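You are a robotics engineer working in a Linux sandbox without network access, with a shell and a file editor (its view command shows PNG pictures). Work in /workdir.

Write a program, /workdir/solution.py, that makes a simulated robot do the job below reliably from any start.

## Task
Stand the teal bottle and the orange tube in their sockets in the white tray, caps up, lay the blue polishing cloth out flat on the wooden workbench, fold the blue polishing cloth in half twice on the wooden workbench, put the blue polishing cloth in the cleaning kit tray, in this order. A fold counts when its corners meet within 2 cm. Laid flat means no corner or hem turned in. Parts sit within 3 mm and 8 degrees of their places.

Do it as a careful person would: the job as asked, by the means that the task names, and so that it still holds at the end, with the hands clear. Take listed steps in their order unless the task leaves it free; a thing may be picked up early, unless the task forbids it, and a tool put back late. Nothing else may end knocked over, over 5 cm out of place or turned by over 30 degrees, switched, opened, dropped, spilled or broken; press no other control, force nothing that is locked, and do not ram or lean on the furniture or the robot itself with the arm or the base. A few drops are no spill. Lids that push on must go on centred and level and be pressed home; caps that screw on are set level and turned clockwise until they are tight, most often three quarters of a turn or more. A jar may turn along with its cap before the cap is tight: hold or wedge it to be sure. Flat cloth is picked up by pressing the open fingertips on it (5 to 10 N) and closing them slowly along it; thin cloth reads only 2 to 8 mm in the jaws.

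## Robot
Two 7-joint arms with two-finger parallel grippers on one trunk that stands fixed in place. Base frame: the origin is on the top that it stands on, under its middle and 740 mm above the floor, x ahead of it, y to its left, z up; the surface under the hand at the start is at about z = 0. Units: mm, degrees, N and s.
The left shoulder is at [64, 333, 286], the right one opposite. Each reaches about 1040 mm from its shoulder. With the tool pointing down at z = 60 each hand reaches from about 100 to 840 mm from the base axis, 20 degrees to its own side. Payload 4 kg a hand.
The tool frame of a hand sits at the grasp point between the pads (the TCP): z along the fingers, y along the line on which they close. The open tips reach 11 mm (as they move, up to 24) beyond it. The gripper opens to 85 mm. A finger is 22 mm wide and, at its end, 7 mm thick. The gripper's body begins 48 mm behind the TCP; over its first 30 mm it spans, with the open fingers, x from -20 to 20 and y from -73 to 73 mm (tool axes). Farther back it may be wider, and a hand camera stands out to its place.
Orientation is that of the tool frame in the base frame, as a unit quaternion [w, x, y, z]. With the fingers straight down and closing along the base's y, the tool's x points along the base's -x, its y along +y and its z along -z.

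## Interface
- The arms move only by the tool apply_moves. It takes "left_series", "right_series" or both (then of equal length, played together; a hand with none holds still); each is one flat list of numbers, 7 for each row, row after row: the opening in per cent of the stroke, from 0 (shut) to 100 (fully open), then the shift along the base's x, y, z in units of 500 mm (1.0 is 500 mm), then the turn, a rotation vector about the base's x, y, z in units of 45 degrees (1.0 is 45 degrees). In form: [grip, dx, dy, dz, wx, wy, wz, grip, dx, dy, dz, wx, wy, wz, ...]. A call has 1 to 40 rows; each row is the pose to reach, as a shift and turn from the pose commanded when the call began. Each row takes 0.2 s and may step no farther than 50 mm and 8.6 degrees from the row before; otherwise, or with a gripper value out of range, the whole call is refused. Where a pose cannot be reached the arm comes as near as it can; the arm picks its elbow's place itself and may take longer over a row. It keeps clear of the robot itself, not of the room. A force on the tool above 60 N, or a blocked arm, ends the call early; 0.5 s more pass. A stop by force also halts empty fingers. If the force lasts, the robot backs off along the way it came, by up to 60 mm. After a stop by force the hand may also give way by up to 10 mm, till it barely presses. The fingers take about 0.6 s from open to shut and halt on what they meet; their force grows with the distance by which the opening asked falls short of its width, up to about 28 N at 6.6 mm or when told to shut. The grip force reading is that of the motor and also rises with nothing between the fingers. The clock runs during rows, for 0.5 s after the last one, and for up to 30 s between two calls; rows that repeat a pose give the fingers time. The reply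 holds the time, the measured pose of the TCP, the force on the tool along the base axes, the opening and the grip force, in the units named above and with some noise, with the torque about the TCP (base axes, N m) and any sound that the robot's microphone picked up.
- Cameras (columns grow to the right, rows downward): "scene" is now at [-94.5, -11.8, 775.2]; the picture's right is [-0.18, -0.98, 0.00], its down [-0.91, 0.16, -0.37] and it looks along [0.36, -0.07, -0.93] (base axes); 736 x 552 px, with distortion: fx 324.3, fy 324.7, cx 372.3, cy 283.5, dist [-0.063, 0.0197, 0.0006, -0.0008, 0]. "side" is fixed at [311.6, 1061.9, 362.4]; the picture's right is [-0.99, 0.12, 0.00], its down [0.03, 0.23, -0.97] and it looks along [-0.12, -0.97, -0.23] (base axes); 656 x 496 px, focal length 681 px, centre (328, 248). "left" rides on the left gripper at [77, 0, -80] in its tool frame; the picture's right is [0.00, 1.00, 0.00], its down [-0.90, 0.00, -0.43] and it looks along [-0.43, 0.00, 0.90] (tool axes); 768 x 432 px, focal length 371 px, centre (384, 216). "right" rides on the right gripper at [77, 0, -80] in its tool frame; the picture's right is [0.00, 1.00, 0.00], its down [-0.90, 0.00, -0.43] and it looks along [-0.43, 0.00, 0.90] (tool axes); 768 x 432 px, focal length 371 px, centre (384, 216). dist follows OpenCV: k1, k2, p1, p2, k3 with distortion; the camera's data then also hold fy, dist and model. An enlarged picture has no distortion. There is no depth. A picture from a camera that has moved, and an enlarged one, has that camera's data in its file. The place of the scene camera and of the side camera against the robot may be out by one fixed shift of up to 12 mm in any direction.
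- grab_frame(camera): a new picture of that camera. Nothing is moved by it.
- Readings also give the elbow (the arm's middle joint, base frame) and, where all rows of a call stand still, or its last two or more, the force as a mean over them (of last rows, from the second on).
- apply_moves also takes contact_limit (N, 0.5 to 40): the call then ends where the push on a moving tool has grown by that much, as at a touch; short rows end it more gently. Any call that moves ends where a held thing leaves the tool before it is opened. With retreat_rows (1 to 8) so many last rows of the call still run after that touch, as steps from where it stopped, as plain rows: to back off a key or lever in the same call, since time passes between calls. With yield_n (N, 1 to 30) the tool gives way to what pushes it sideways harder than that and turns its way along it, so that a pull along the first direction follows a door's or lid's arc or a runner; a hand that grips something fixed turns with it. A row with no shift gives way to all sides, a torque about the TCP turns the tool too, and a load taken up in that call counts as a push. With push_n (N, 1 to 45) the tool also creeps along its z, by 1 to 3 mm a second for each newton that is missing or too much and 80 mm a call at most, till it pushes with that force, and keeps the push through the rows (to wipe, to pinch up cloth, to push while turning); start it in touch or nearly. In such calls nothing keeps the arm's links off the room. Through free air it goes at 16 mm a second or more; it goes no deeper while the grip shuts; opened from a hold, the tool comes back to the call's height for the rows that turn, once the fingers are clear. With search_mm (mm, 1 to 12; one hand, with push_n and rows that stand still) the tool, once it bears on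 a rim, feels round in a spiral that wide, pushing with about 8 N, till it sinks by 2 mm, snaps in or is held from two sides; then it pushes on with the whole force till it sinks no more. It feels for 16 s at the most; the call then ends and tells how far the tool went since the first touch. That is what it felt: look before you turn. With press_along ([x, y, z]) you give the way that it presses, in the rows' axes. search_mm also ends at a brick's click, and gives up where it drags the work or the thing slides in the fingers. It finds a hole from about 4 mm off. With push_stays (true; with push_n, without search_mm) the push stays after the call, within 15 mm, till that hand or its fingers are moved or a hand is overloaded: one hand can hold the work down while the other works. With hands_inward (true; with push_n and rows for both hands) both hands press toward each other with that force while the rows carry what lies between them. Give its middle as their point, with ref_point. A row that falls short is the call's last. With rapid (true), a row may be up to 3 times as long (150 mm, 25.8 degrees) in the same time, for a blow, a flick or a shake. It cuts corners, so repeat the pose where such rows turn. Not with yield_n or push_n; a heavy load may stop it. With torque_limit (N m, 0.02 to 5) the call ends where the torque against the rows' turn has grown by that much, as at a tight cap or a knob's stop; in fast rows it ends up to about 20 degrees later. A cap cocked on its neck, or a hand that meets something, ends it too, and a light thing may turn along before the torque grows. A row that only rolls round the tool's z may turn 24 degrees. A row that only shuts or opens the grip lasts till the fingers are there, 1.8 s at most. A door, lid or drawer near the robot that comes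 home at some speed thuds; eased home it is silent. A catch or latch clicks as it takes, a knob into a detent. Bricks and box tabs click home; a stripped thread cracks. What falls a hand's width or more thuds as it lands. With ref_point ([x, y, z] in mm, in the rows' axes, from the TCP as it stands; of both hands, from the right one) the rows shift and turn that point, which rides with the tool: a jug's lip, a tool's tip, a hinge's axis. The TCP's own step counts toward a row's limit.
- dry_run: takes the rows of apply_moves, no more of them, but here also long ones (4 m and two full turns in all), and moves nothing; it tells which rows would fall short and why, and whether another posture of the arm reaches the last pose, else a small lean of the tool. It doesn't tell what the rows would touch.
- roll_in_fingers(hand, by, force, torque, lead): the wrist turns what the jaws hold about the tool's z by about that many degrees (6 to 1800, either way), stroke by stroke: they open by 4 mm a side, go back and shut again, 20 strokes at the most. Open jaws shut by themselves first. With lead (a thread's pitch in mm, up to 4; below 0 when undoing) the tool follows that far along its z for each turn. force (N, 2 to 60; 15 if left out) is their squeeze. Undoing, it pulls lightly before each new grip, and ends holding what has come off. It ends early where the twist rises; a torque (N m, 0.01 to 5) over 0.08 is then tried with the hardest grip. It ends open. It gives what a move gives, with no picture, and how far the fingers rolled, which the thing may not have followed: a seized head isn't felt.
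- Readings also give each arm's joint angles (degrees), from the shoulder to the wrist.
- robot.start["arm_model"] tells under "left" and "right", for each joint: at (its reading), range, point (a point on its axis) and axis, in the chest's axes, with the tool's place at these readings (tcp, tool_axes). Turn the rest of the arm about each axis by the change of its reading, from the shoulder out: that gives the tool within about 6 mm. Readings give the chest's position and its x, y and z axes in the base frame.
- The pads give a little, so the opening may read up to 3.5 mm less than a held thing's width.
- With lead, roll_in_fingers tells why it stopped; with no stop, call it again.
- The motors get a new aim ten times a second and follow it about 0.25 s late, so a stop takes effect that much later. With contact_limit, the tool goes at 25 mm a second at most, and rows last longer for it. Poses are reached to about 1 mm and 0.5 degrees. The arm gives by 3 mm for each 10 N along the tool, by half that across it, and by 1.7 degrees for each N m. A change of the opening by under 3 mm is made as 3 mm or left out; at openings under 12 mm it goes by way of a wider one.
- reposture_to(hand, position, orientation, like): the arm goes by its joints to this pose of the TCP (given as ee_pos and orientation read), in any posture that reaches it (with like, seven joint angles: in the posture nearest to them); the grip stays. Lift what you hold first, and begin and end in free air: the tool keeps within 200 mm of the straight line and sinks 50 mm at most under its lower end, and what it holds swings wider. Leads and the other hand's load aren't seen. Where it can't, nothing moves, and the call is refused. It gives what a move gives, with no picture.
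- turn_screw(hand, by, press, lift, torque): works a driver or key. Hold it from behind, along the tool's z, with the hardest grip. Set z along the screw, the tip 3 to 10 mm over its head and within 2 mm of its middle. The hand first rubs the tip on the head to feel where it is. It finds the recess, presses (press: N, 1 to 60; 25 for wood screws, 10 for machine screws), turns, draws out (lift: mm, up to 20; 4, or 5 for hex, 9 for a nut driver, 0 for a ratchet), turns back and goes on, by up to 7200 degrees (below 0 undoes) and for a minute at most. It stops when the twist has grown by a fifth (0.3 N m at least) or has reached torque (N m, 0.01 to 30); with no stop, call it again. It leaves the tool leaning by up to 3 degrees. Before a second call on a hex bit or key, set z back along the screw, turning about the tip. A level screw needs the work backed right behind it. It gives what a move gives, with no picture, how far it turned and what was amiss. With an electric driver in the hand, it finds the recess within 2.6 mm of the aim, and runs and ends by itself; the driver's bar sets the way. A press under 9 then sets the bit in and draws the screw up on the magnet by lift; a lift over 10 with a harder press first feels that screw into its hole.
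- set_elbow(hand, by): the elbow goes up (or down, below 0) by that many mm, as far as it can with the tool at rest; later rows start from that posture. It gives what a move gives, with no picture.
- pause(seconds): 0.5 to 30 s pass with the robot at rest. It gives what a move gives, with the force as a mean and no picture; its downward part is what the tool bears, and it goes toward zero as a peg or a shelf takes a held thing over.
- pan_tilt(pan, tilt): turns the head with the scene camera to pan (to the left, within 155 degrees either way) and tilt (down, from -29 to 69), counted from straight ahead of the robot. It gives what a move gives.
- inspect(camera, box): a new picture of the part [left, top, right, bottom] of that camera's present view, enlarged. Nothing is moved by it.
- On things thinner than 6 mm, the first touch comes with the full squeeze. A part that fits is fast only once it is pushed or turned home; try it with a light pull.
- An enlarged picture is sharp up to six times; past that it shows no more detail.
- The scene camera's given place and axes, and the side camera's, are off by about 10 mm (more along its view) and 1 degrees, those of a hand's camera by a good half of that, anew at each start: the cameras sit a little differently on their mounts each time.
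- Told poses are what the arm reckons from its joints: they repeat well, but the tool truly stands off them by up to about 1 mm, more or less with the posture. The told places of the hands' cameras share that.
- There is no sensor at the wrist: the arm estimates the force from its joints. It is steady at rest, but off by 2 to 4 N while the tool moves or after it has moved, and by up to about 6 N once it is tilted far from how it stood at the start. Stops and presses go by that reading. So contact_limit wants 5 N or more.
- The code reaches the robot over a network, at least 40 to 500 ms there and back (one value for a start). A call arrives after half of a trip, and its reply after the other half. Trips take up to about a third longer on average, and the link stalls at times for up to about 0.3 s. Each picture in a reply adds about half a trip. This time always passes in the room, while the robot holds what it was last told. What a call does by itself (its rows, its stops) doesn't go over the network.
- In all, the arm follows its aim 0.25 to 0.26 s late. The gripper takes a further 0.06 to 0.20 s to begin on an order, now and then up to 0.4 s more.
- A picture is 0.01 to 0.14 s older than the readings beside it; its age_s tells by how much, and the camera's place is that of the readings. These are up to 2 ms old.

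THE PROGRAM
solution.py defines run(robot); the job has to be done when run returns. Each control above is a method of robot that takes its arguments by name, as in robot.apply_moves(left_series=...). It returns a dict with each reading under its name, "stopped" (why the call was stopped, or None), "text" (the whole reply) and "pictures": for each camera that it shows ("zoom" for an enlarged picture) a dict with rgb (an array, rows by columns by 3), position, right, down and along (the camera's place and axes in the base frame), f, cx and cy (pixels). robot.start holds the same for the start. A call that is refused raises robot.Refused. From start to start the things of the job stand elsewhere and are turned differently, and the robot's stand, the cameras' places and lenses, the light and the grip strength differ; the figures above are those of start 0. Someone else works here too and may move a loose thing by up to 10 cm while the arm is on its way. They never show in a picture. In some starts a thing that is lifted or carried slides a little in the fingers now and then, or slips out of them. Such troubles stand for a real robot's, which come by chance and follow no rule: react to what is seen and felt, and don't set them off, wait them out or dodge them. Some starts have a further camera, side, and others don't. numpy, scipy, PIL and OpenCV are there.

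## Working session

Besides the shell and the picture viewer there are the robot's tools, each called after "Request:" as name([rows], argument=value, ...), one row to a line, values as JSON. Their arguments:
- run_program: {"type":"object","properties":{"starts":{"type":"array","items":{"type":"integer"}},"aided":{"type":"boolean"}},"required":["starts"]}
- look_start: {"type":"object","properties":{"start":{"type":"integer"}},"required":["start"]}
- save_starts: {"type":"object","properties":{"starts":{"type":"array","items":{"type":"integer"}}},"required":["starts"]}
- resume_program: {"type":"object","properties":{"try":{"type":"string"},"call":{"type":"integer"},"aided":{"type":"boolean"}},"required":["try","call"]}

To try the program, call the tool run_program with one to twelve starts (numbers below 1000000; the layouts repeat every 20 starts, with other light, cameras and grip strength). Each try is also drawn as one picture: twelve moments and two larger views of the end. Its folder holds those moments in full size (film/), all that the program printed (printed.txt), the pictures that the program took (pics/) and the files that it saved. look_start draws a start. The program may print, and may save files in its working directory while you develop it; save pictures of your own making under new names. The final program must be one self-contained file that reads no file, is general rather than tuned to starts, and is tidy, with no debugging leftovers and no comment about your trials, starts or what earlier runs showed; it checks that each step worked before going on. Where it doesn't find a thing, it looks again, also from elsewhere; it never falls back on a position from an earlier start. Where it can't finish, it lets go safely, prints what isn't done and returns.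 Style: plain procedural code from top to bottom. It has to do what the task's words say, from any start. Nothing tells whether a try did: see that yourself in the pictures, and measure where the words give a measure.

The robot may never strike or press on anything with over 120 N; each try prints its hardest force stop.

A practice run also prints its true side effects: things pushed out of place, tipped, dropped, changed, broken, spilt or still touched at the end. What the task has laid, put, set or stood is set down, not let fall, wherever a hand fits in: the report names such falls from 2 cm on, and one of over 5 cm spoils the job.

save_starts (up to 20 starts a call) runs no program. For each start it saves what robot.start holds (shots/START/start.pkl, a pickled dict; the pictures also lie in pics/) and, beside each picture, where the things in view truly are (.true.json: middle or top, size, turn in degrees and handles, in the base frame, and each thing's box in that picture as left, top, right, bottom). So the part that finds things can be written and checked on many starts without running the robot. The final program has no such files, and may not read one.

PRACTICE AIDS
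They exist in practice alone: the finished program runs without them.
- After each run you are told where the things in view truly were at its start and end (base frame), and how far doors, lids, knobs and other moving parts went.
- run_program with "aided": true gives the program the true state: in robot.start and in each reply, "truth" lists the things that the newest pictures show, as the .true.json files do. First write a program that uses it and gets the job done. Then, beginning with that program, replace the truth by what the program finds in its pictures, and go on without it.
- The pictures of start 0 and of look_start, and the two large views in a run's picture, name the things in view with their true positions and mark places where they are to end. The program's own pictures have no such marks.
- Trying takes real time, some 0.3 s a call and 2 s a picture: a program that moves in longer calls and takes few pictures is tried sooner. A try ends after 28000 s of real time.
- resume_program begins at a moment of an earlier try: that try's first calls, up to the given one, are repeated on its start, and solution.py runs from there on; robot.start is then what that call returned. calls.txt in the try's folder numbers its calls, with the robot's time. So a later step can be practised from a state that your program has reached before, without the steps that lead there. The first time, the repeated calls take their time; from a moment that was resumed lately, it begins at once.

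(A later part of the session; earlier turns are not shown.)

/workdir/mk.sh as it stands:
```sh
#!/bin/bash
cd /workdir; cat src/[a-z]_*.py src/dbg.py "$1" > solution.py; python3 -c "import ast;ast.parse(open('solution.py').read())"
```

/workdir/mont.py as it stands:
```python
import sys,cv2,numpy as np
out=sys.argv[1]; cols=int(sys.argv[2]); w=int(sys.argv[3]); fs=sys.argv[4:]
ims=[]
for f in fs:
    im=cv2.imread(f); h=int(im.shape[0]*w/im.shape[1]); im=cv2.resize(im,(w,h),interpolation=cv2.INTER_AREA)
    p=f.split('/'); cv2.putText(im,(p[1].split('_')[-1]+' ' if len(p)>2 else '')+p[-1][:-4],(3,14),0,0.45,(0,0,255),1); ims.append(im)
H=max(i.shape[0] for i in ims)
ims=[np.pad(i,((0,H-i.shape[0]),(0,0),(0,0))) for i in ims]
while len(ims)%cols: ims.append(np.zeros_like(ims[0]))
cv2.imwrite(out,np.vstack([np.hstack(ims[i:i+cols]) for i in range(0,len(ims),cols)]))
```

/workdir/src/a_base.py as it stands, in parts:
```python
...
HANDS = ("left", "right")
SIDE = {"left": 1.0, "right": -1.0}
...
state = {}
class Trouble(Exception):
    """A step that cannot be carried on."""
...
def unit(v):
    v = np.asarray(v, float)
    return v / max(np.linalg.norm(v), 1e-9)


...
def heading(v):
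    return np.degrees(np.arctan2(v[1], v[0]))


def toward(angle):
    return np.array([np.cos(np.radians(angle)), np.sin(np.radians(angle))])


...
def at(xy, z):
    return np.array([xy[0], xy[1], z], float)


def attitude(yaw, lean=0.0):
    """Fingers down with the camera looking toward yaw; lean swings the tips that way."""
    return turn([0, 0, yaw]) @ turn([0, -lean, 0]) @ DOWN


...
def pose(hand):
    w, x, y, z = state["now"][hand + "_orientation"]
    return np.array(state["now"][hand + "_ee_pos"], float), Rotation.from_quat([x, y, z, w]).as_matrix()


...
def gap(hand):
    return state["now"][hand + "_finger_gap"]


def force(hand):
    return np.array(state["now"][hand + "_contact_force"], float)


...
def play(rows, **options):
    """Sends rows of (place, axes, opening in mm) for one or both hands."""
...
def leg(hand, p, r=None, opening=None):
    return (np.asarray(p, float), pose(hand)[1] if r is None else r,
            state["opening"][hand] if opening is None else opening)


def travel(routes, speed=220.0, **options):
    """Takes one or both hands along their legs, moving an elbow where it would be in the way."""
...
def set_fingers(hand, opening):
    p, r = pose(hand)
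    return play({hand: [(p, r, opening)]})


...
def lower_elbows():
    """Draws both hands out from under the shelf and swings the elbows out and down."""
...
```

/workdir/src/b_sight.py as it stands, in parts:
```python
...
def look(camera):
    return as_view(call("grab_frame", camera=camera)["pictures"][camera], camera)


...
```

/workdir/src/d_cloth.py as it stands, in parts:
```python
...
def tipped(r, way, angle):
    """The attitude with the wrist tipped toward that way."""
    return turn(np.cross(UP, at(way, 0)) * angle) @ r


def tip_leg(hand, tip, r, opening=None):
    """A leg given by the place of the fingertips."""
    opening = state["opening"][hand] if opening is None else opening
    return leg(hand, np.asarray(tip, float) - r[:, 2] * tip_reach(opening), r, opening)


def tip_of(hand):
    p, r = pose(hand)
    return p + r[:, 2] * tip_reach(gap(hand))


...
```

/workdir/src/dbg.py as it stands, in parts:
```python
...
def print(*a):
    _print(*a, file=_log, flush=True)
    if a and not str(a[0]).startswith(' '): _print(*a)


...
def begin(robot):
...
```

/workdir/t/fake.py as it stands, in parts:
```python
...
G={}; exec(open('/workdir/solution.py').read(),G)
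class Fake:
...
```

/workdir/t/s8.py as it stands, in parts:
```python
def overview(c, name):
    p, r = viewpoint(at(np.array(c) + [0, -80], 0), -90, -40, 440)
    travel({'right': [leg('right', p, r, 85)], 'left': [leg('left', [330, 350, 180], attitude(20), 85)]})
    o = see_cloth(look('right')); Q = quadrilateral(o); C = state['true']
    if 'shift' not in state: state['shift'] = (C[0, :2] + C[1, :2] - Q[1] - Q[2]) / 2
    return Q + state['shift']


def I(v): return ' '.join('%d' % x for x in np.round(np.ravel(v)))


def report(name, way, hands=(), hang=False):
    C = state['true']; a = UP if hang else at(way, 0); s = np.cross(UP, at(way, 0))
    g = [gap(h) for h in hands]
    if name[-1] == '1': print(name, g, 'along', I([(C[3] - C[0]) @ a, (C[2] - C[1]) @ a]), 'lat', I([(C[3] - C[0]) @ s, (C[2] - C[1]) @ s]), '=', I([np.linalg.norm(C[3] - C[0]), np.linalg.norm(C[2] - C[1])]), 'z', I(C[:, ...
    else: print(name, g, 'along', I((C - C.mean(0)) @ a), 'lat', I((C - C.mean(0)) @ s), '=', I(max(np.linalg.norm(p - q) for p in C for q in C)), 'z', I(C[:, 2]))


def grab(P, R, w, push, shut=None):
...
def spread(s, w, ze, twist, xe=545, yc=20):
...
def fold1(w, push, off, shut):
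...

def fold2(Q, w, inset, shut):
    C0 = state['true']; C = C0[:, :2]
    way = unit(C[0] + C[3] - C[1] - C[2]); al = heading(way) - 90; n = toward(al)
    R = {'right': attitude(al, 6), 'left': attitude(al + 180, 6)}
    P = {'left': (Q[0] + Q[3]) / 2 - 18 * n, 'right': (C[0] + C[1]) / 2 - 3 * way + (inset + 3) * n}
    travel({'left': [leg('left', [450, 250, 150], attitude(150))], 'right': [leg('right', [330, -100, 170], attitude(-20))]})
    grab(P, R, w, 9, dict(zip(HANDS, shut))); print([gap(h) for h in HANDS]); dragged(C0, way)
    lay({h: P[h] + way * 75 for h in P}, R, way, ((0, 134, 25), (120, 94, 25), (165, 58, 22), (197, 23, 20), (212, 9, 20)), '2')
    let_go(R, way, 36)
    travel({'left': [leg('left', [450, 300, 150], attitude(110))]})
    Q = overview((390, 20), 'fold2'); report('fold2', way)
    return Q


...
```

```bash
cd /workdir && cat src/b_sight.py src/c_parts.py t/p2.py
```

```text
# ----------------------------------------------------------------- cameras

def project(view, points):
    """Pixels of base-frame points in a picture."""
    local = (np.asarray(points, float) - view["position"]) @ view["axes"]
    depth = np.maximum(local[..., 2], 1.0)
    x, y = local[..., 0] / depth, local[..., 1] / depth
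    if view.get("dist") is not None:
        k1, k2, p1, p2, k3 = view["dist"]
        s = x * x + y * y
        bend = 1 + k1 * s + k2 * s ** 2 + k3 * s ** 3
        x, y = x * bend + 2 * p1 * x * y + p2 * (s + 2 * x * x), y * bend + p1 * (s + 2 * y * y) + 2 * p2 * x * y
    return np.stack([view["cx"] - 0.5 + view["f"] * x, view["cy"] - 0.5 + view.get("fy", view["f"]) * y], -1)


def redraw(view, points):
    """The picture's colours at a grid of base-frame points; black where it shows nothing."""
    pixels = project(view, points).astype(np.float32)
    return cv2.remap(view["rgb"], pixels[..., 0], pixels[..., 1], cv2.INTER_LINEAR)


def overhead(view, centre, half, z, step):
    """The picture redrawn on the level plane z, with the base-frame place of each cell."""
    offsets = np.arange(-half, half + step / 2, step)
    cells = np.stack(np.meshgrid(centre[0] + offsets, centre[1] + offsets, indexing="ij"), -1)
    return redraw(view, np.dstack([cells, np.full(cells.shape[:2], float(z))])), cells


def remounted(view, error):
    """The view with its camera shifted and turned on its mount."""
    position, axes = view["told"]
    return dict(view, position=position + axes @ error[:3], axes=axes @ turn(error[3:]))


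def as_view(picture, camera):
    """A picture with the colour cast and the known error of the mount taken out."""
    told = (np.array(picture["position"], float), np.array([picture[k] for k in ("right", "down", "along")]).T)
    view = remounted(dict(picture, told=told, rgb=picture["rgb"].astype(np.float32) / 255), state["mount"][camera])
    if camera not in state["gain"]:
        bench = overhead(view, (400, 0), 300, 0, 4)[0].reshape(-1, 3)
        state["gain"][camera] = WOOD / np.median(bench[(bench[:, 0] > 0.15) & (bench[:, 0] > 1.15 * bench[:, 2])], 0)
    view["rgb"] *= state["gain"][camera]
    return view


def look(camera):
    return as_view(call("grab_frame", camera=camera)["pictures"][camera], camera)


def viewpoint(target, yaw, lean, distance):
    """The hand's pose from which its camera looks at the target."""
    r = attitude(yaw, lean)
    return np.asarray(target, float) - r @ (CAMERA + unit([-0.43, 0, 0.90]) * distance), r


def coloured(rgb, name):
    hue, saturation, value = np.moveaxis(cv2.cvtColor(rgb, cv2.COLOR_RGB2HSV), -1, 0)
    hues, saturations, dimmest = COLOURS[name]
    return ((hue >= hues[0]) & (hue <= hues[1]) & (saturation >= saturations[0])
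            & (saturation <= saturations[1]) & (value >= dimmest))


def patches(mask, least):
    """The connected parts of a mask with at least that many cells, largest first."""
    count, labels, stats, _ = cv2.connectedComponentsWithStats(mask.astype(np.uint8))
    order = sorted(range(1, count), key=lambda i: -stats[i, cv2.CC_STAT_AREA])
    return [labels == i for i in order if stats[i, cv2.CC_STAT_AREA] >= least]


def morph(mask, operation, size):
    kernel = cv2.getStructuringElement(cv2.MORPH_ELLIPSE, (size, size))
    return cv2.morphologyEx(mask.astype(np.uint8), operation, kernel) > 0


def hull(mask):
    return cv2.fillConvexPoly(np.zeros(mask.shape, np.uint8), cv2.convexHull(cv2.findNonZero(mask.astype(np.uint8))), 1) > 0


def rectangle(points):
    """Middle, unit vector of the long side, length and width of the tightest rectangle."""
    corners = cv2.boxPoints(cv2.minAreaRect(np.asarray(points, np.float32))).astype(float)
    long, short = sorted([corners[1] - corners[0], corners[2] - corners[1]], key=np.linalg.norm, reverse=True)
    return corners.mean(0), unit(long), np.linalg.norm(long), np.linalg.norm(short)


def view_from(target, yaw, lean, distance):
    """Takes the right hand to a viewpoint, at a safe height, and looks."""
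    p, r = viewpoint(target, yaw, lean, distance)
    swing("right", p, yaw, lean)
    return look("right")


def search(see, first=None):
    """Looks over the bench with the right hand until something is seen."""
    places = [(380, -230), (360, -450), (380, 0), (520, -300), (330, -660), (220, -170), (520, -50)]
    for place in ([] if first is None else [first]) + places:
        try:
            found = see(view_from(at(place, 0), 0, -10, 350))
        except Trouble:
            continue
        if found is not None:
            return found
    return None


# ------------------------------------------------------------ tray, sockets

def see_tray(view, z=30.0):
    """The white tray's rectangle and the middles of the coloured rings in it, widest first."""
    rgb, cells = overhead(view, view["position"] + 300 * view["axes"][:, 2], 420, z, 1.0)
    for white in patches(coloured(rgb, "white"), 12000):
        inside = hull(white)
        rings = patches(morph(coloured(rgb, "bright") & morph(inside, cv2.MORPH_ERODE, 11), cv2.MORPH_OPEN, 3), 300)
        rings = [cells[hull(ring)] for ring in rings]
        rings = [ring.mean(0) for ring in rings if rectangle(ring)[2] < 75 and rectangle(ring)[3] > 22]
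        if len(rings) == 2:
            return rectangle(cells[inside]), rings
    return None


def see_ring(view, guess, reach=14.0):
    """Middle, inner and outer radius of a ring's top, on the plane of the guess, and how plain it is."""
    step, half = 0.25, 50.0
    rgb, _ = overhead(view, guess, half, guess[2], step)
    shades = cv2.GaussianBlur(np.log(rgb + 0.05), (0, 0), 1.5)
    shades = np.dstack([shades.mean(2), 2 * (shades[..., 0] - shades[..., 1]), 2 * (shades[..., 2] - shades[..., 1])])
    slopes = np.gradient(shades, axis=0), np.gradient(shades, axis=1)
    spokes = toward(np.arange(0, 360, 7.5)).T

    def best(middles, radii):
        points = ((middles[:, None, None] + radii[:, None, None] * spokes + half) / step).astype(np.float32)
        points = points.reshape(len(middles), -1, 2)
        along = [cv2.remap(s, points[..., 1], points[..., 0], cv2.INTER_LINEAR).reshape(len(middles), len(radii), -1, 3)
                 for s in slopes]
        edge = np.sqrt(np.linalg.norm(along[0] * spokes[:, :1] + along[1] * spokes[:, 1:], axis=-1)).mean(-1)
        apart = radii[None, :] - radii[:, None]
        pairs = (edge[:, :, None] + edge[:, None, :]) * ((apart > 3.5) & (apart < 12))
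        i, inner, outer = np.unravel_index(pairs.argmax(), pairs.shape)
        return middles[i], radii[inner], radii[outer], pairs.max() / (2 * np.median(edge))

    def grid(extent, pitch):
        line = np.arange(-extent, extent + pitch / 2, pitch)
        return np.stack(np.meshgrid(line, line), -1).reshape(-1, 2)

    middle, inner, outer, plainness = best(grid(reach, 0.7), np.arange(7.0, 32.0, 0.5))
    close = np.arange(-0.6, 0.61, 0.1)
    middle, inner, outer, _ = best(middle + grid(0.7, 0.07), np.r_[inner + close, outer + close])
    return at(guess[:2] + middle, guess[2]), inner, outer, plainness


def fit_mount(sightings, rings):
    """The camera's error on its mount and the rings' places that best explain all sightings."""
    def misses(x):
        pixels = [project(remounted(view, x[:6]), x[6 + 3 * i:9 + 3 * i]) - pixel for view, i, pixel in sightings]
        return np.r_[np.ravel(pixels), x[:3] / 8, x[3:6] / 1.0]

    fit = least_squares(misses, np.r_[np.zeros(6), np.ravel(rings)], loss="soft_l1")
    return fit.x[:6], fit.x[6:].reshape(-1, 3), np.abs(fit.fun[:-6])


def survey_tray(first=None):
    """Finds the tray and its sockets, and from several views of them the right camera's error."""
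    for _ in range(3):
        found = search(see_tray, (360, -420) if first is None else first)
        if found is None:
            break
        rings = [at(ring, 30) for ring in found[1]]
        middle = at(np.mean(rings, 0), 0)
        sightings = []
        for yaw, lean, distance, aside in ((0, -20, 230, 90), (0, -5, 240, -110), (-55, -30, 220, 0), (-115, -5, 240, 40)):
            view = view_from(middle + at(aside * toward(yaw + 90), 0), yaw, lean, distance)
            for i, guess in enumerate(rings):
                top, _, _, plainness = see_ring(view, guess)
                print('  ring', i, np.round(top, 1), round(plainness, 2)) #DBG
                if plainness > 1.6:
                    sightings.append((view, i, project(view, top)))
        if len(sightings) >= 7:
            error, rings, misses = fit_mount(sightings, rings)
            print('  mount', np.round(error, 2), np.round(rings, 1).tolist(), np.round(misses.max(), 2)) #DBG
            if misses.max() < 2.0:
                state["mount"]["right"] = error
                return list(rings)
        first = middle[:2]
    raise Trouble("the tray's sockets were not found")


# ----------------------------------------------------------- bottle and tube

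def see_part(view, colour, radius=12.0):
    """A lying part's foot, the way to its white cap, its radius and the length of its coloured body."""
    rgb, cells = overhead(view, view["position"] + 250 * view["axes"][:, 2], 400, radius, 1.0)
    found = patches(morph(morph(coloured(rgb, colour), cv2.MORPH_OPEN, 3), cv2.MORPH_CLOSE, 7), 350)
    found = [rectangle(cells[patch]) for patch in found]
    found = [box for box in found if 12 < box[3] < 55 and 1.7 * box[3] < box[2] < 135]
    if not found:
        return None
    middle, axis, _, width = found[0]
    for _ in range(2):
        rgb, cells = overhead(view, middle, 90, width / 2, 0.4)
        body = cells[hull(patches(morph(morph(coloured(rgb, colour), cv2.MORPH_OPEN, 5), cv2.MORPH_CLOSE, 17), 1)[0])]
        middle, axis, length, width = rectangle(body)
    axis = np.linalg.svd(body - body.mean(0), full_matrices=False)[2][0]
    along, across = (cells - middle) @ axis, np.abs((cells - middle) @ [-axis[1], axis[0]])
    white = coloured(rgb, "white")
    caps = []
    for end in (1, -1):
        strip = (end * along > length / 2 + 1) & (end * along < length / 2 + 9)
        caps.append(white[strip & (across < 5)].mean()
                    - white[strip & (across > width / 2 + 3) & (across < width / 2 + 9)].mean())
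    if max(caps) < 0.3:
        return None
    axis = axis if caps[0] > caps[1] else -axis
    return dict(foot=middle - axis * length / 2, axis=axis, radius=width / 2, length=length)


def pick_part(colour):
    """Grips the lying part across its body, the camera on the cap's side. Gives how it is held."""
    part = search(lambda view: see_part(view, colour))
    for _ in range(4):
        if part is None:
            return None
        middle = part["foot"] + part["axis"] * part["length"] / 2
        yaw = wrap(heading(-part["axis"]) + 110) - 110
        seen, part = part, see_part(view_from(at(middle, 0), yaw, -20, 200), colour)
        print('  part', part) #DBG
        if part is not None and np.linalg.norm(part["foot"] - seen["foot"]) < 25 and part["axis"] @ seen["axis"] > 0.9:
            break
    yaw += wrap(heading(-part["axis"]) - yaw)
    radius, height = part["radius"], max(40.0, 0.62 * part["length"])
    spot = at(part["foot"] + height * part["axis"], radius)
    lean = float(np.clip((WALL - 25 - spot[0]) / 5.4, 3, 20)) if part["axis"][0] > 0.5 else 20.0
    r = attitude(yaw, lean)
    beyond = tip_reach(2 * radius) - (radius - 1.5 - 11 * np.sin(np.radians(lean))) / np.cos(np.radians(lean))
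    grasp = spot - beyond * r[:, 2]
    opening = 2 * radius + 26
    move("right", grasp + UP * (2 * radius + 12), r, opening)
    if move("right", grasp, r, opening, contact_limit=10):
        move("right", grasp + UP * 80)
        return None
    set_fingers("right", 0)
    if abs(gap("right") - 2 * radius + 1) > 4.5:
        set_fingers("right", opening)
        move("right", grasp + UP * 80)
        return None
    look("right") #DBG
    return dict(spot=spot, yaw=yaw, lean=lean, beyond=beyond, height=height, radius=radius)


def upright_pose(held, foot, yaw):
    """The hand's pose that stands the held part with its foot at that place."""
    r = attitude(yaw, held["lean"] - 90)
    return foot + UP * held["height"] - held["beyond"] * r[:, 2], r


def seat_part(held, socket):
    """Carries the held part over its socket, turns it upright and lowers it in. True if it went in."""
    move("right", pose("right")[0] + UP * 110)
    for yaw in (-105, -90, -120, -75):
        route = [leg("right", at(held["spot"] + (socket - held["spot"]) * min(1, 1.5 * share), 190),
                     attitude(held["yaw"] + (yaw - held["yaw"]) * share, held["lean"] - 90 * share ** 2))
                 for share in (1 / 3, 2 / 3, 1)] + [leg("right", *upright_pose(held, socket + UP * 15, yaw))]
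        if end_posture("right", route) is not None:
            break
    travel({"right": route})
    look("right") #DBG
    seated = upright_pose(held, at(socket, 4), yaw)
    move("right", seated[0], seated[1], contact_limit=6)
    if pose("right")[0][2] > seated[0][2] + 6:
        play({"right": [(*pose("right"), 0)] * 2}, push_n=10, search_mm=6, press_along=[0, 0, -1])
        print(state['now']['text'][-500:]) #DBG
    print('  left', np.round(pose("right")[0] - seated[0], 1)) #DBG
    look("right") #DBG
    if pose("right")[0][2] > seated[0][2] + 13:
        return False
    set_fingers("right", 2 * held["radius"] + 18)
    p, r = pose("right")
    back = p - 45 * r[:, 2] + UP * 10
    travel({"right": [leg("right", back), leg("right", at(back, 190)), leg("right", at(socket, 210), attitude(yaw + 20, -20), STROKE)]})
    return True




def run(robot):
    begin(robot)
    if robot.start['time'] < 1: lower_elbows()
    rings = survey_tray()
    for colour, ring in (('orange', rings[1]), ('teal', rings[0])):
        held = pick_part(colour)
        print(held)
        if not held: continue
        if not seat_part(held, ring): return
    view_from(at(np.mean(rings, 0), 0), -40, -10, 300)
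```

```bash
cd /workdir && ls; ls tries 2>/dev/null | tail -30; d=$(ls -d */024_start0 024_start0 2>/dev/null | head -1); echo $d; cut -c1-110 $d/calls.txt | head -60; cat t/lib.py t/fake3.py t/ov.py last.sh
```

```text
kin.py
last.sh
mk.sh
mont.py
pics
runs
shots
solution.py
src
start0
t
v
runs/024_start0
1 3.5 s apply_moves
2 9.1 s reposture_to
3 14.6 s reposture_to
4 18.5 s reposture_to
5 22.5 s reposture_to
6 22.8 s grab_frame
7 24.6 s set_elbow
8 28.2 s apply_moves
9 36.5 s apply_moves
10 40.1 s apply_moves
11 45.0 s apply_moves
12 46.4 s apply_moves
13 47.5 s apply_moves
14 51.5 s apply_moves
15 51.9 s grab_frame
16 53.7 s set_elbow
17 55.3 s set_elbow
18 58.4 s apply_moves
19 67.1 s apply_moves
20 70.4 s apply_moves
21 74.3 s apply_moves
22 75.8 s apply_moves
23 77.4 s apply_moves
24 80.3 s apply_moves
25 80.7 s grab_frame
26 82.8 s set_elbow
27 86.6 s apply_moves
28 88.0 s apply_moves
29 90.5 s apply_moves
30 94.7 s apply_moves
31 95.1 s grab_frame
32 98.1 s apply_moves
33 98.5 s grab_frame
34 99.1 s grab_frame
35 102.8 s apply_moves
36 104.3 s apply_moves
37 106.2 s apply_moves
38 108.8 s apply_moves
39 112.4 s apply_moves
40 112.8 s grab_frame
41 116.7 s apply_moves
42 121.6 s apply_moves
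43 122.0 s grab_frame
44 123.6 s set_elbow
45 129.7 s apply_moves
46 130.2 s grab_frame
47 130.8 s grab_frame
48 134.0 s apply_moves
49 135.5 s apply_moves
50 137.0 s apply_moves
51 139.0 s apply_moves
52 139.5 s grab_frame
import pickle, glob, json, time, numpy as np, cv2
exec(''.join(open(f).read() for f in sorted(glob.glob('/workdir/src/[a-z]_*.py'))))
np.set_printoptions(precision=2, suppress=True, linewidth=160)
def fresh(k=0):
    s=pickle.load(open(f'/workdir/shots/{k}/start.pkl','rb'))
    state.update(now=s, chest=np.array(s['chest position'],float), model=s['arm_model'], opening={h:85 for h in HANDS}, mount={c: np.zeros(6) for c in ('left','right','scene','side')}, gain={})
    return {c:as_view(s['pictures'][c],c) for c in ('left','right','scene')}
def load(path, cam=None):
    j=json.load(open(path.replace('.png','.json'))); j['rgb']=cv2.imread(path)[...,::-1].copy()
    return as_view(j, cam or path.split('_')[-1][:-4])
def show(ims, cols=3, out='/workdir/v/a.png'):
    ims=[(np.clip(i,0,1)*255).astype(np.uint8)[...,::-1] if i.dtype!=np.uint8 else i[...,::-1] for i in ims]
    h=max(i.shape[0] for i in ims); w=max(i.shape[1] for i in ims)
    ims=[np.pad(i,((0,h-i.shape[0]),(0,w-i.shape[1]),(0,0))) for i in ims]
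    while len(ims)%cols: ims.append(ims[0]*0)
    cv2.imwrite(out,np.vstack([np.hstack(ims[i:i+cols]) for i in range(0,len(ims),cols)]))
import sys; sys.path.insert(0,'/workdir/t')
from fake import *
def sq(x0,x1,y0,y1): return np.array([[x1,y1],[x0,y1],[x0,y0],[x1,y0]],float)
Qs=[sq(280,570,-125,165),sq(342,487,-85,205),sq(342,487,-80,65)]
Ts=[[[280,165,0],[280,-125,0],[570,-125,0],[570,165,0]],[[345,205,0],[345,-85,0],[345,-85,0],[345,205,0]],[[315,-80,0]]*4]
G['see_cloth']=lambda v:0
f=Fake(int(sys.argv[1]),[[[296,162,13],[351,89,1],[385,-76,1],[431,176,1]]]*2)
if 0: Qs.insert(0,Qs[0]); Ts.insert(0,Ts[0])
def quad(o):
    f.truths=[Ts.pop(0)]; G['state']['true']=np.array(f.truths[0],float); return Qs.pop(0)
G['quadrilateral']=quad
G['state']['shift']=0
G['run'](f)
# ov.py run [half]: overhead crops of all overview pictures (camera high), one row a start
import sys
exec(open('/workdir/t/lib.py').read())
run=sys.argv[1]; half=int(sys.argv[2]) if len(sys.argv)>2 else 190; px=int(sys.argv[3]) if len(sys.argv)>3 else 300
rows=[]
for d in sorted(glob.glob(f'/workdir/runs/{run}_*'),key=lambda d:int(d.split('start')[-1])):
    k=int(d.split('start')[-1]); F=sorted(glob.glob(d+'/pics/*_right.png')); ims=[]
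    fresh(0); state['gain']={}; load(F[0])
    for f in F:
        if '000_' in f: continue
        v=load(f)
        if v['position'][2]<300 or v['axes'][2,2]>-0.92: continue
        rgb,c=overhead(v,(400,-100),500,1,2); P=patches(coloured(rgb,'blue'),2000)
        if not P: continue
        m=rectangle(c[P[0]])[0]
        im=overhead(v,m,half,1,2*half/px)[0][::-1,::-1].copy(); cv2.putText(im,f'{k} {f[-13:-10]}',(4,16),0,.55,(1,1,0),2); ims.append(im)
    if ims: rows.append(ims)
n=max(map(len,rows)); flat=[i for r in rows for i in r+[r[0]*0]*(n-len(r))]
show(flat,n*max(1,1900//(n*px)))
#!/bin/bash
# last.sh cols width n [pattern]
cd /workdir; R=$(ls -d runs/* | tail -1); python3 mont.py v/a.png $1 $2 $(ls $R/pics/*.png | grep -v 000_ | grep -E "${4:-.}" | tail -$3); date +%T
```

```bash
cd /workdir && cat t/fake.py; grep -h -E "^(V|hang2|fold2|fold1|hang3|tray|drag)" runs/020_start*/printed.txt | head -48; grep -h "TRUTH" runs/024_start0/log.txt | head -4
```

```text
"""kinematics-only stand-in robot: checks postures of solution.py offline"""
import sys,pickle,numpy as np
from scipy.spatial.transform import Rotation
G={}; exec(open('/workdir/solution.py').read(),G)
class Fake:
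    class Refused(Exception): pass
    def __init__(s,k,truths):
        s.start=pickle.load(open(f'/workdir/shots/{k}/start.pkl','rb')); s.now=dict(s.start); s.truths=truths; s.t=0
    def setq(s,h,q):
        p,r,P,A=G['forward'](h,q); x,y,z,w=Rotation.from_matrix(r).as_quat()
        s.now.update({h+'_joint angles':q,h+'_ee_pos':p,h+'_orientation':[w,x,y,z],h+'_elbow':P[3]})
    def rep(s,dt): s.t+=dt; s.now['time']=s.t; s.now['stopped']=None; s.now['text']=''; return dict(s.now)
    def apply_moves(s,**kw):
        for h in G['HANDS']:
            if h+'_series' in kw:
                rows=np.array(kw[h+'_series']).reshape(-1,7); p,r=G['pose'](h); q=G['joints'](h)
                last=np.zeros(7)
                for x in rows:
                    assert np.linalg.norm(x[1:4]-last[1:4])*500<=50 and np.linalg.norm(G['turn_between'](G['turn'](last[4:]*45),G['turn'](x[4:]*45)))<=8.6,'step'
                    last=x; q=G['follow'](h,q,(p+x[1:4]*500,G['turn'](x[4:]*45)@r))
                s.setq(h,q); s.now[h+'_finger_gap']=max(2.3,rows[-1,0]*.85)
        return s.rep(len(rows)*.2+.8)
    def set_elbow(s,hand,by): s.setq(hand,G['swung'](hand,G['joints'](hand),by)); return s.rep(2)
    def reposture_to(s,hand,like,**k): s.setq(hand,np.array(like)); return s.rep(4)
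    def pause(s,seconds): return s.rep(seconds)
    def grab_frame(s,camera):
        c=s.truths[0] if camera!='scene' or len(s.truths)==1 else s.truths.pop(0)
        return {'pictures':{camera:s.start['pictures'][camera]},'truth':[{'name':'blue polishing cloth','own_corners':c,'lies_open':0,'top_z':0}]}
if __name__=='__main__':
    G['run'](Fake(int(sys.argv[1]) if len(sys.argv)>1 else 0,[[[296,162,13],[351,89,1],[385,-76,1],[431,176,1]],[[260,170,0],[260,-130,0],[560,-130,0],[560,170,0]],[[490,170,0],[490,-130,0],[490,-130,0],[490,170,0]]]))
V ((60, 9, (0, 0)), (66, 10, 18), (44, 68, 0))
fold1 [] along 5 8 lat -11 -7 = 12 11 z 7 8 9 4
drag -28 34 32 -26
hang2 [3.1, 3.1] along -1 6 -7 1 lat 11 -3 -10 2 = 57 z 7 14 1 9
fold2 [] along 4 4 -11 3 lat 11 1 -14 2 = 30 z 1 11 7 1
drag 27 25 29 27
hang3 [3.1] along -18 28 -6 -4 lat 16 -30 2 13 = 99 z 1 47 13 15
tray [] along -12 6 0 6 lat 14 -30 -1 17 = 49 z 5 13 14 5
V ((68, 9, (0, 0)), (74, 10, 18), (50, 80, 0))
fold1 [] along 6 6 lat -11 -10 = 13 12 z 5 8 9 3
drag -29 29 30 -25
hang2 [2.4, 2.7] along -2 6 -6 1 lat 12 -6 -7 0 = 50 z 5 13 1 8
fold2 [] along 7 1 -12 4 lat 11 -3 -6 -2 = 26 z 1 11 8 1
drag 26 32 30 27
hang3 [3.5] along -14 18 0 -4 lat 10 -2 -2 -6 = 46 z 11 43 24 20
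tray [] along -8 12 0 -4 lat 11 -1 -5 -5 = 25 z 5 15 16 6
V ((68, 9, (-4, 4)), (66, 10, 28), (50, 80, 0))
fold1 [] along 6 8 lat -12 -9 = 14 12 z 6 8 9 3
drag -31 28 26 -23
hang2 [2.4, 2.8] along -1 5 -7 2 lat 19 -8 -13 1 = 58 z 8 14 2 11
fold2 [] along 4 1 -9 4 lat 15 -2 -16 2 = 35 z 1 12 12 2
drag 25 28 36 26
hang3 [4.8] along -12 13 0 -2 lat 12 -6 -10 4 = 44 z 31 56 43 41
tray [] along 16 -3 -6 -6 lat 14 -2 -12 1 = 37 z 5 17 19 5
V ((60, 9, (-4, 4)), (74, 10, 28), (44, 68, 22))
fold1 [] along -11 33 lat -29 -22 = 33 41 z 1 1 10 10
drag -36 38 36 -34
hang2 [3.2, 3.2] along -8 12 -14 10 lat 8 10 -20 2 = 43 z 6 26 1 25
fold2 [] along -1 9 -22 14 lat 5 11 -22 6 = 47 z 1 1 7 1
drag 34 35 31 35
hang3 [3.2] along -28 20 -8 18 lat 12 4 -12 -4 = 53 z 1 49 21 47
tray [] along -32 18 -10 24 lat 2 10 -10 -2 = 56 z 5 5 12 6
V ((68, 9, (-4, 4)), (82, 10, 28), (50, 80, 22))
fold1 [] along 4 6 lat -11 -9 = 12 11 z 6 8 9 3
drag -37 42 43 -30
hang2 [2.9, 3.3] along -15 20 12 -16 lat 3 3 17 -24 = 68 z 6 41 33 5
fold2 [] along -7 9 12 -13 lat 3 0 19 -22 = 49 z 1 3 8 1
drag 34 17 19 33
hang3 [3.3] along -18 30 12 -24 lat 0 3 18 -22 = 61 z 82 131 113 76
tray [] along -8 20 12 -24 lat 4 -1 13 -17 = 49 z 5 8 18 5
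V ((60, 9, (0, 0)), (82, 10, 18), (44, 68, 22))
fold1 [] along 3 5 lat -12 -13 = 13 16 z 9 8 1 5
drag -33 39 39 -29
hang2 [2.4, 4.1] along -5 14 -5 -3 lat 0 0 1 -2 = 38 z 5 24 5 7
fold2 [] along -1 9 -5 -3 lat -7 10 -2 -1 = 20 z 1 9 4 1
drag 25 28 29 29
hang3 [3.6] along -8 16 -3 -5 lat 12 -4 -2 -5 = 52 z 28 52 33 31
tray [] along 3 7 -5 -4 lat 17 -6 -8 -4 = 27 z 5 14 12 6
  TRUTH [[296, 162, 13], [351, 89, 1], [385, -76, 1], [431, 176, 1]] open 0.36 top 52.0
  TRUTH [[296, 189, 2], [281, -99, 6], [563, -111, 1], [573, 156, 1]] open 0.96 top 14.0
  TRUTH [[342, 185, 8], [327, -104, 8], [335, -111, 12], [346, 172, 4]] open 0.47 top 24.0
  TRUTH [[347, 152, 10], [328, -74, 8], [335, -83, 11], [353, 148, 6]] open 0.37 top 33.0
```

```bash
cd /workdir && python3 - <<'E'
s=open('t/s8.py').read()
head=s[:s.index('def fold2(')]
open('t/h8.py','w').write(head)
E
cat > t/b9.py <<'E'
def jaw_leg(hand, edge, r, way, opening):
    """A leg given by the tip of the pad on the side away from way."""
    y = r[:, 1] * np.sign(r[:2, 1] @ way)
    return tip_leg(hand, np.asarray(edge, float) + y * opening / 2, r, opening)


def flip(Q, th=45, o=30, depth=22, aside=4, wK=56, end=25, pics=True):
    C = state['true'][:, :2]
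    way = unit(C[0] + C[3] - C[1] - C[2]); al = heading(way) - 90; n = toward(al)
    def AL(s, a): return tipped(tipped(attitude(al + 225 - 90 * s), n, 9), way, a)
    def AR(a): return tipped(attitude(al), way, a)
    K = Q[3] + 16 * unit(way - n)
    corner = (C[1] + C[2]) / 2
    lip = min(C[1] @ way, C[2] @ way)
    spot = corner + aside * n + (lip - corner @ way) * way
    z = 7 * np.sin(np.radians(th)) + 0.3
    travel({'left': [leg('left', [470, 150, 170], attitude(130)), leg('left', at(K, 130), AL(0, 0), wK)],
            'right': [jaw_leg('right', at(spot - 90 * way, 140), AR(-th), way, 50), jaw_leg('right', at(spot - 30 * way, 40), AR(-th), way, o)]})
    grab({'left': K}, {'left': AL(0, 0)}, wK, 8)
    travel({'right': [jaw_leg('right', at(spot - 12 * way, z), AR(-th), way, o)]}, 100)
    C0 = state['true']; look('right'); print('pinched', gap('left'), I(state['true'] - C0), 'F', I(force('right'))); C0 = state['true']
    travel({'right': [jaw_leg('right', at(spot + depth * way, z), AR(-th), way, o)]}, 50)
    look('right'); print('slid', I(state['true'] - C0))
    set_fingers('right', 0)
    look('right'); p, r = pose('right'); print('shut', gap('right'), I((state['true'][1:3] - tip_of('right')) @ r))
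    deep = -np.mean((state['true'][1:3] - tip_of('right')) @ r, 0)
    P = {'right': tip_of('right')[:2], 'left': K}
    goal = (state['true'][0, :2] + state['true'][3, :2]) / 2
    E = {'right': goal - (deep[2] + 2) * way - deep[0] * n}
    E['left'] = E['right'] + n * ((P['left'] - P['right']) @ n)
    E['left'] += way * ((Q[0] - E['left']) @ way - 14)
    def L(h, s, z, a): return tip_leg(h, at(P[h] + s * (E[h] - P[h]), z), AR(a) if h == 'right' else AL(min(1, s * 1.3), max(a, 0) * .6))
    path = ((.04, 40, -th * .8), (.2, 85, -th * .4), (.45, 108, 0), (.7, 88, end * .6), (.9, 44, end), (1, 17, end))
    if travel({h: [L(h, *k) for k in path] for h in HANDS}, speed=130): raise Trouble('slip')
    look('right'); report('laid2', way, HANDS); print(I((state['true'][1:3] - tip_of('right')) @ pose('right')[1]))
    r = pose('right')[1]; t = tip_of('right')
    play({'right': [jaw_leg('right', t, r, -way, 16)], 'left': [(*pose('left'), 34)]})
    travel({h: [leg(h, pose(h)[0] - 35 * pose(h)[1][:, 2] + at(12 * way, 0)), leg(h, at(pose(h)[0] + at(10 * way + 15 * SIDE[h] * n, 0), 120), AR(0) if h == 'right' else AL(1, 0))] for h in HANDS})
    travel({'left': [leg('left', [450, 330, 170], attitude(100))], 'right': [leg('right', [330, -50, 170], attitude(-50))]})
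    Q = overview((410, 100), 'fold2'); report('flip2', way)
    return Q
E
cat > t/r9.py <<'E'


def run(robot):
    begin(robot)
    if robot.start['time'] < 1:
        lower_elbows(); state['xf'] = 450; spread(7, 54, 24, 25); Q = fold1(68, 9, (0, 0), 0)
    else:
        Q = overview((390, 20), '')
    try:
        flip(Q)
    except Trouble as e:
        print('TROUBLE', e)
E
cat t/h8.py t/b9.py t/r9.py > t/s9.py; ./mk.sh t/s9.py
cat > t/fake4.py <<'E'
import sys; sys.path.insert(0,'/workdir/t')
from fake import *
def sq(x0,x1,y0,y1): return np.array([[x1,y1],[x0,y1],[x0,y0],[x1,y0]],float)
Qs=[sq(280,570,-112,175),sq(335,480,-110,180),sq(335,480,35,180),sq(335,480,35,180)]
Ts=[[[296,189,0],[281,-99,0],[563,-111,0],[573,156,0]],[[342,185,8],[327,-104,8],[335,-111,12],[346,172,4]],[[340,180,0]]*4,[[340,180,0]]*4]
G['see_cloth']=lambda v:0
f=Fake(int(sys.argv[1]),[[[296,162,13],[351,89,1],[385,-76,1],[431,176,1]]]*2)
def quad(o):
    f.truths=[Ts.pop(0)]; G['state']['true']=np.array(f.truths[0],float); return Qs.pop(0)
G['quadrilateral']=quad
G['state']['shift']=0
G['run'](f)
E
cd /tmp && python3 /workdir/t/fake4.py 0; tail -22 log.txt | cut -c1-150
```

```text
flat 296 189 0 281 -99 0 563 -111 0 573 156 0 sides 279 288 282 267 shear 1.6
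[2.3, 2.3]
fold1 [] along 5 8 lat -13 -7 = 14 11 z 8 8 12 4
pinched 2.3 0 0 0 0 0 0 0 0 0 0 0 0 F 0 0 0
slid 0 0 0 0 0 0 0 0 0 0 0 0
shut 2.3 8 -24 -13 0 -26 -21
laid2 [2.3, 2.3] along 150 -140 -146 137 lat 2 4 -4 -2 = 296 z 8 8 12 4
8 -235 120 0 -243 119
flip2 [] along 0 0 0 0 lat 0 0 0 0 = 0 z 0 0 0 0
  t75 l p[472 -98  28] g56.0 F[0 0 0] el431 
  t78 l p[472 -98  28] g2.3 F[0 0 0] el431 
  elbow right 50 2 2
  t81 r p[ 334 -129   32] g30.0 F[0 0 0] el225 
  TRUTH [[342, 185, 8], [327, -104, 8], [335, -111, 12], [346, 172, 4]] open 0 top 0
pinched 2.3 0 0 0 0 0 0 0 0 0 0 0 0 F 0 0 0
  t82 r p[336 -95  32] g30.0 F[0 0 0] el217 
  TRUTH [[342, 185, 8], [327, -104, 8], [335, -111, 12], [346, 172, 4]] open 0 top 0
slid 0 0 0 0 0 0 0 0 0 0 0 0
  t83 r p[336 -95  32] g2.3 F[0 0 0] el217 
  TRUTH [[342, 185, 8], [327, -104, 8], [335, -111, 12], [346, 172, 4]] open 0 top 0
shut 2.3 8 -24 -13 0 -26 -21
  t88 l p[485 172  40] g2.3 F[0 0 0] el393 r p[348 169  39] g2.3 F[0 0 0] el347 
  TRUTH [[342, 185, 8], [327, -104, 8], [335, -111, 12], [346, 172, 4]] open 0 top 0
laid2 [2.3, 2.3] along 150 -140 -146 137 lat 2 4 -4 -2 = 296 z 8 8 12 4
8 -235 120 0 -243 119
  t89 r p[347 162  42] g16.0 F[0 0 0] el352 l p[485 172  40] g34.0 F[0 0 0] el393 
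  t91 l p[501 181 120] g34.0 F[0 0 0] el470 r p[333 173 120] g16.0 F[0 0 0] el440 
  t93 l p[450 330 170] g34.0 F[0 0 0] el492 r p[330 -50 170] g16.0 F[0 0 0] el545 
  t95 r p[410 -97 315] g85.0 F[0 0 0] el502 l p[330 350 180] g85.0 F[0 0 0] el427 
  TRUTH [[342, 185, 8], [327, -104, 8], [335, -111, 12], [346, 172, 4]] open 0 top 0
flip2 [] along 0 0 0 0 lat 0 0 0 0 = 0 z 0 0 0 0
```

Request:
resume_program(try="024_start0", call=24, aided=true)

```text
start 0: the program ran to its end; ended at 121 s after 22 calls; force stops 0; side effects: none; picture: runs/025_start0/film.png
truly, at the start (base frame, mm): teal mist bottle middle [478.0, -210.0, 16.0], turned -84.0 degrees; orange swab tube middle [330.0, -205.0, 9.0], turned 0.0 degrees; blue polishing cloth middle [364.0, 90.0, 16.0], its own corners [[296.0, 162.0, 13.0], [351.0, 89.0, 1.0], [385.0, -76.0, 1.0], [431.0, 176.0, 1.0]], 36% lying open; wooden workbench top [339.0, -135.0, 0.0], turned 90.0 degrees; cleaning kit tray top [340.0, -353.0, 4.0], turned 90.0 degrees; cleaning kit tray middle [340.0, -385.0, 15.0], turned -90.0 degrees
truly, at the end (base frame, mm): teal mist bottle middle [478.0, -210.0, 16.0], turned -84.0 degrees; orange swab tube middle [326.0, -207.0, 9.0], turned 0.0 degrees; blue polishing cloth middle [410.0, 111.0, 6.0], its own corners [[335.0, 174.0, 6.0], [455.0, 104.0, 5.0], [327.0, 163.0, 1.0], [343.0, 170.0, 3.0]], 25% lying open; wooden workbench top [339.0, -135.0, 0.0], turned 90.0 degrees; cleaning kit tray top [340.0, -353.0, 4.0], turned 90.0 degrees; cleaning kit tray middle [340.0, -385.0, 15.0], turned -90.0 degrees
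pinched 2.0 0 -17 1 12 -15 3 3 -8 -2 2 -9 1 F 3 1 4
slid 0 0 0 6 27 14 3 35 5 0 0 0
shut 1.7 -13 1 -18 -9 0 -5
laid2 [2.0, 1.7] along 22 -42 1 18 lat 34 -89 27 27 = 139 z 9 4 21 5
-125 -32 29 -9 0 -5
flip2 [] along 20 -45 9 16 lat 31 -92 38 23 = 141 z 6 5 1 3
```

```bash
cd /workdir && ./last.sh 3 640 6 right
```

```text
07:13:27
```

View /workdir/v/a.png

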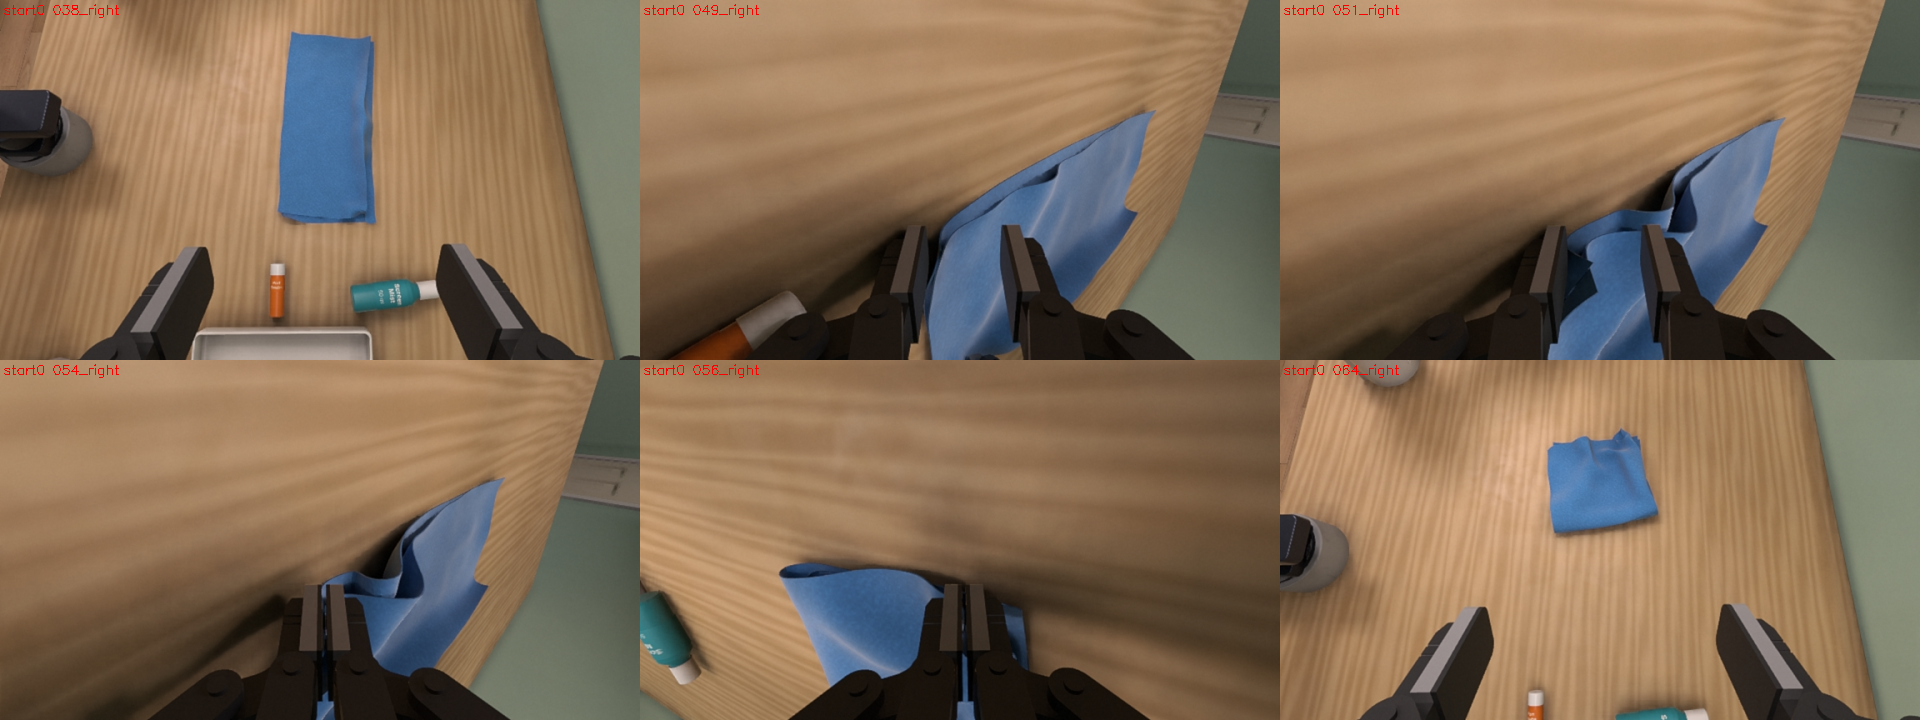

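```bash
cd /workdir
for k in 10 11 12; do grep -v "^ " runs/024_start$k/log.txt | tail -n +4; grep TRUTH runs/024_start$k/log.txt | tail -n +3 | cut -c1-100| uniq; done; for k in 10 11 12; do ls runs/024_start$k/pics/*right.png | tail -n +4 | head -3; done > /tmp/l; python3 mont.py v/a.png 3 600 $(cat /tmp/l)
```

```text
fold1 [] along 5 16 lat -14 -12 = 15 20 z 8 7 11 4
[1.6, 1.6]
drag 7 -12 -11 -2
laid2 [1.6, 1.6] along 47 25 42 -114 lat -21 -36 -21 78 = 189 z 17 1 4 24
flip2 [] along 54 22 40 -116 lat -23 -36 -20 79 = 199 z 7 3 1 23
13.6
drag 25 23 24 -19
TROUBLE slip
  TRUTH [[370, 229, 8], [358, -60, 7], [373, -73, 11], [374, 215, 4]] open 0.48 top 21.0
  TRUTH [[386, 222, 10], [364, -48, 7], [378, -62, 11], [381, 217, 0]] open 0.46 top 21.0
  TRUTH [[374, -72, 17], [359, -50, 1], [374, -67, 4], [477, 86, 24]] open 0.27 top 38.0
  TRUTH [[374, -71, 18], [359, -50, 1], [374, -67, 4], [477, 86, 24]] open 0.27 top 38.0
  TRUTH [[371, -81, 7], [359, -49, 3], [374, -67, 1], [477, 87, 23]] open 0.28 top 38.0
  TRUTH [[374, -56, 7], [363, -26, 3], [378, -43, 1], [467, 69, 34]] open 0.22 top 41.0
fold1 [] along 6 12 lat -13 -7 = 14 15 z 6 7 12 3
[5.6, 6.4]
drag 7 -6 -5 0
TROUBLE slip
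  TRUTH [[368, 230, 6], [359, -60, 7], [371, -68, 12], [373, 217, 3]] open 0.48 top 23.0
  TRUTH [[380, 223, 6], [360, -54, 8], [372, -63, 12], [374, 217, 0]] open 0.46 top 23.0
fold1 [] along 6 5 lat -14 -6 = 15 9 z 5 9 13 2
[5.5, 6.4]
drag 15 0 0 3
laid2 [5.5, 5.9] along -30 32 44 -45 lat 28 -47 -45 64 = 140 z 2 7 7 14
flip2 [] along -28 33 41 -45 lat 28 -47 -44 63 = 137 z 2 8 12 13
18.7
drag 8 29 30 -7
TROUBLE slip
  TRUTH [[369, 234, 5], [357, -57, 9], [362, -63, 13], [374, 220, 2]] open 0.47 top 23.0
  TRUTH [[382, 218, 8], [357, -57, 9], [362, -63, 13], [376, 217, 0]] open 0.45 top 23.0
  TRUTH [[424, 13, 2], [346, -46, 7], [348, -58, 7], [460, 26, 14]] open 0.25 top 30.0
  TRUTH [[424, 13, 2], [346, -46, 7], [348, -58, 8], [460, 26, 14]] open 0.25 top 30.0
  TRUTH [[424, 12, 2], [346, -46, 8], [349, -54, 12], [460, 27, 13]] open 0.25 top 30.0
  TRUTH [[432, 18, 20], [356, -19, 9], [359, -26, 13], [460, 19, 34]] open 0.17 top 43.0
```

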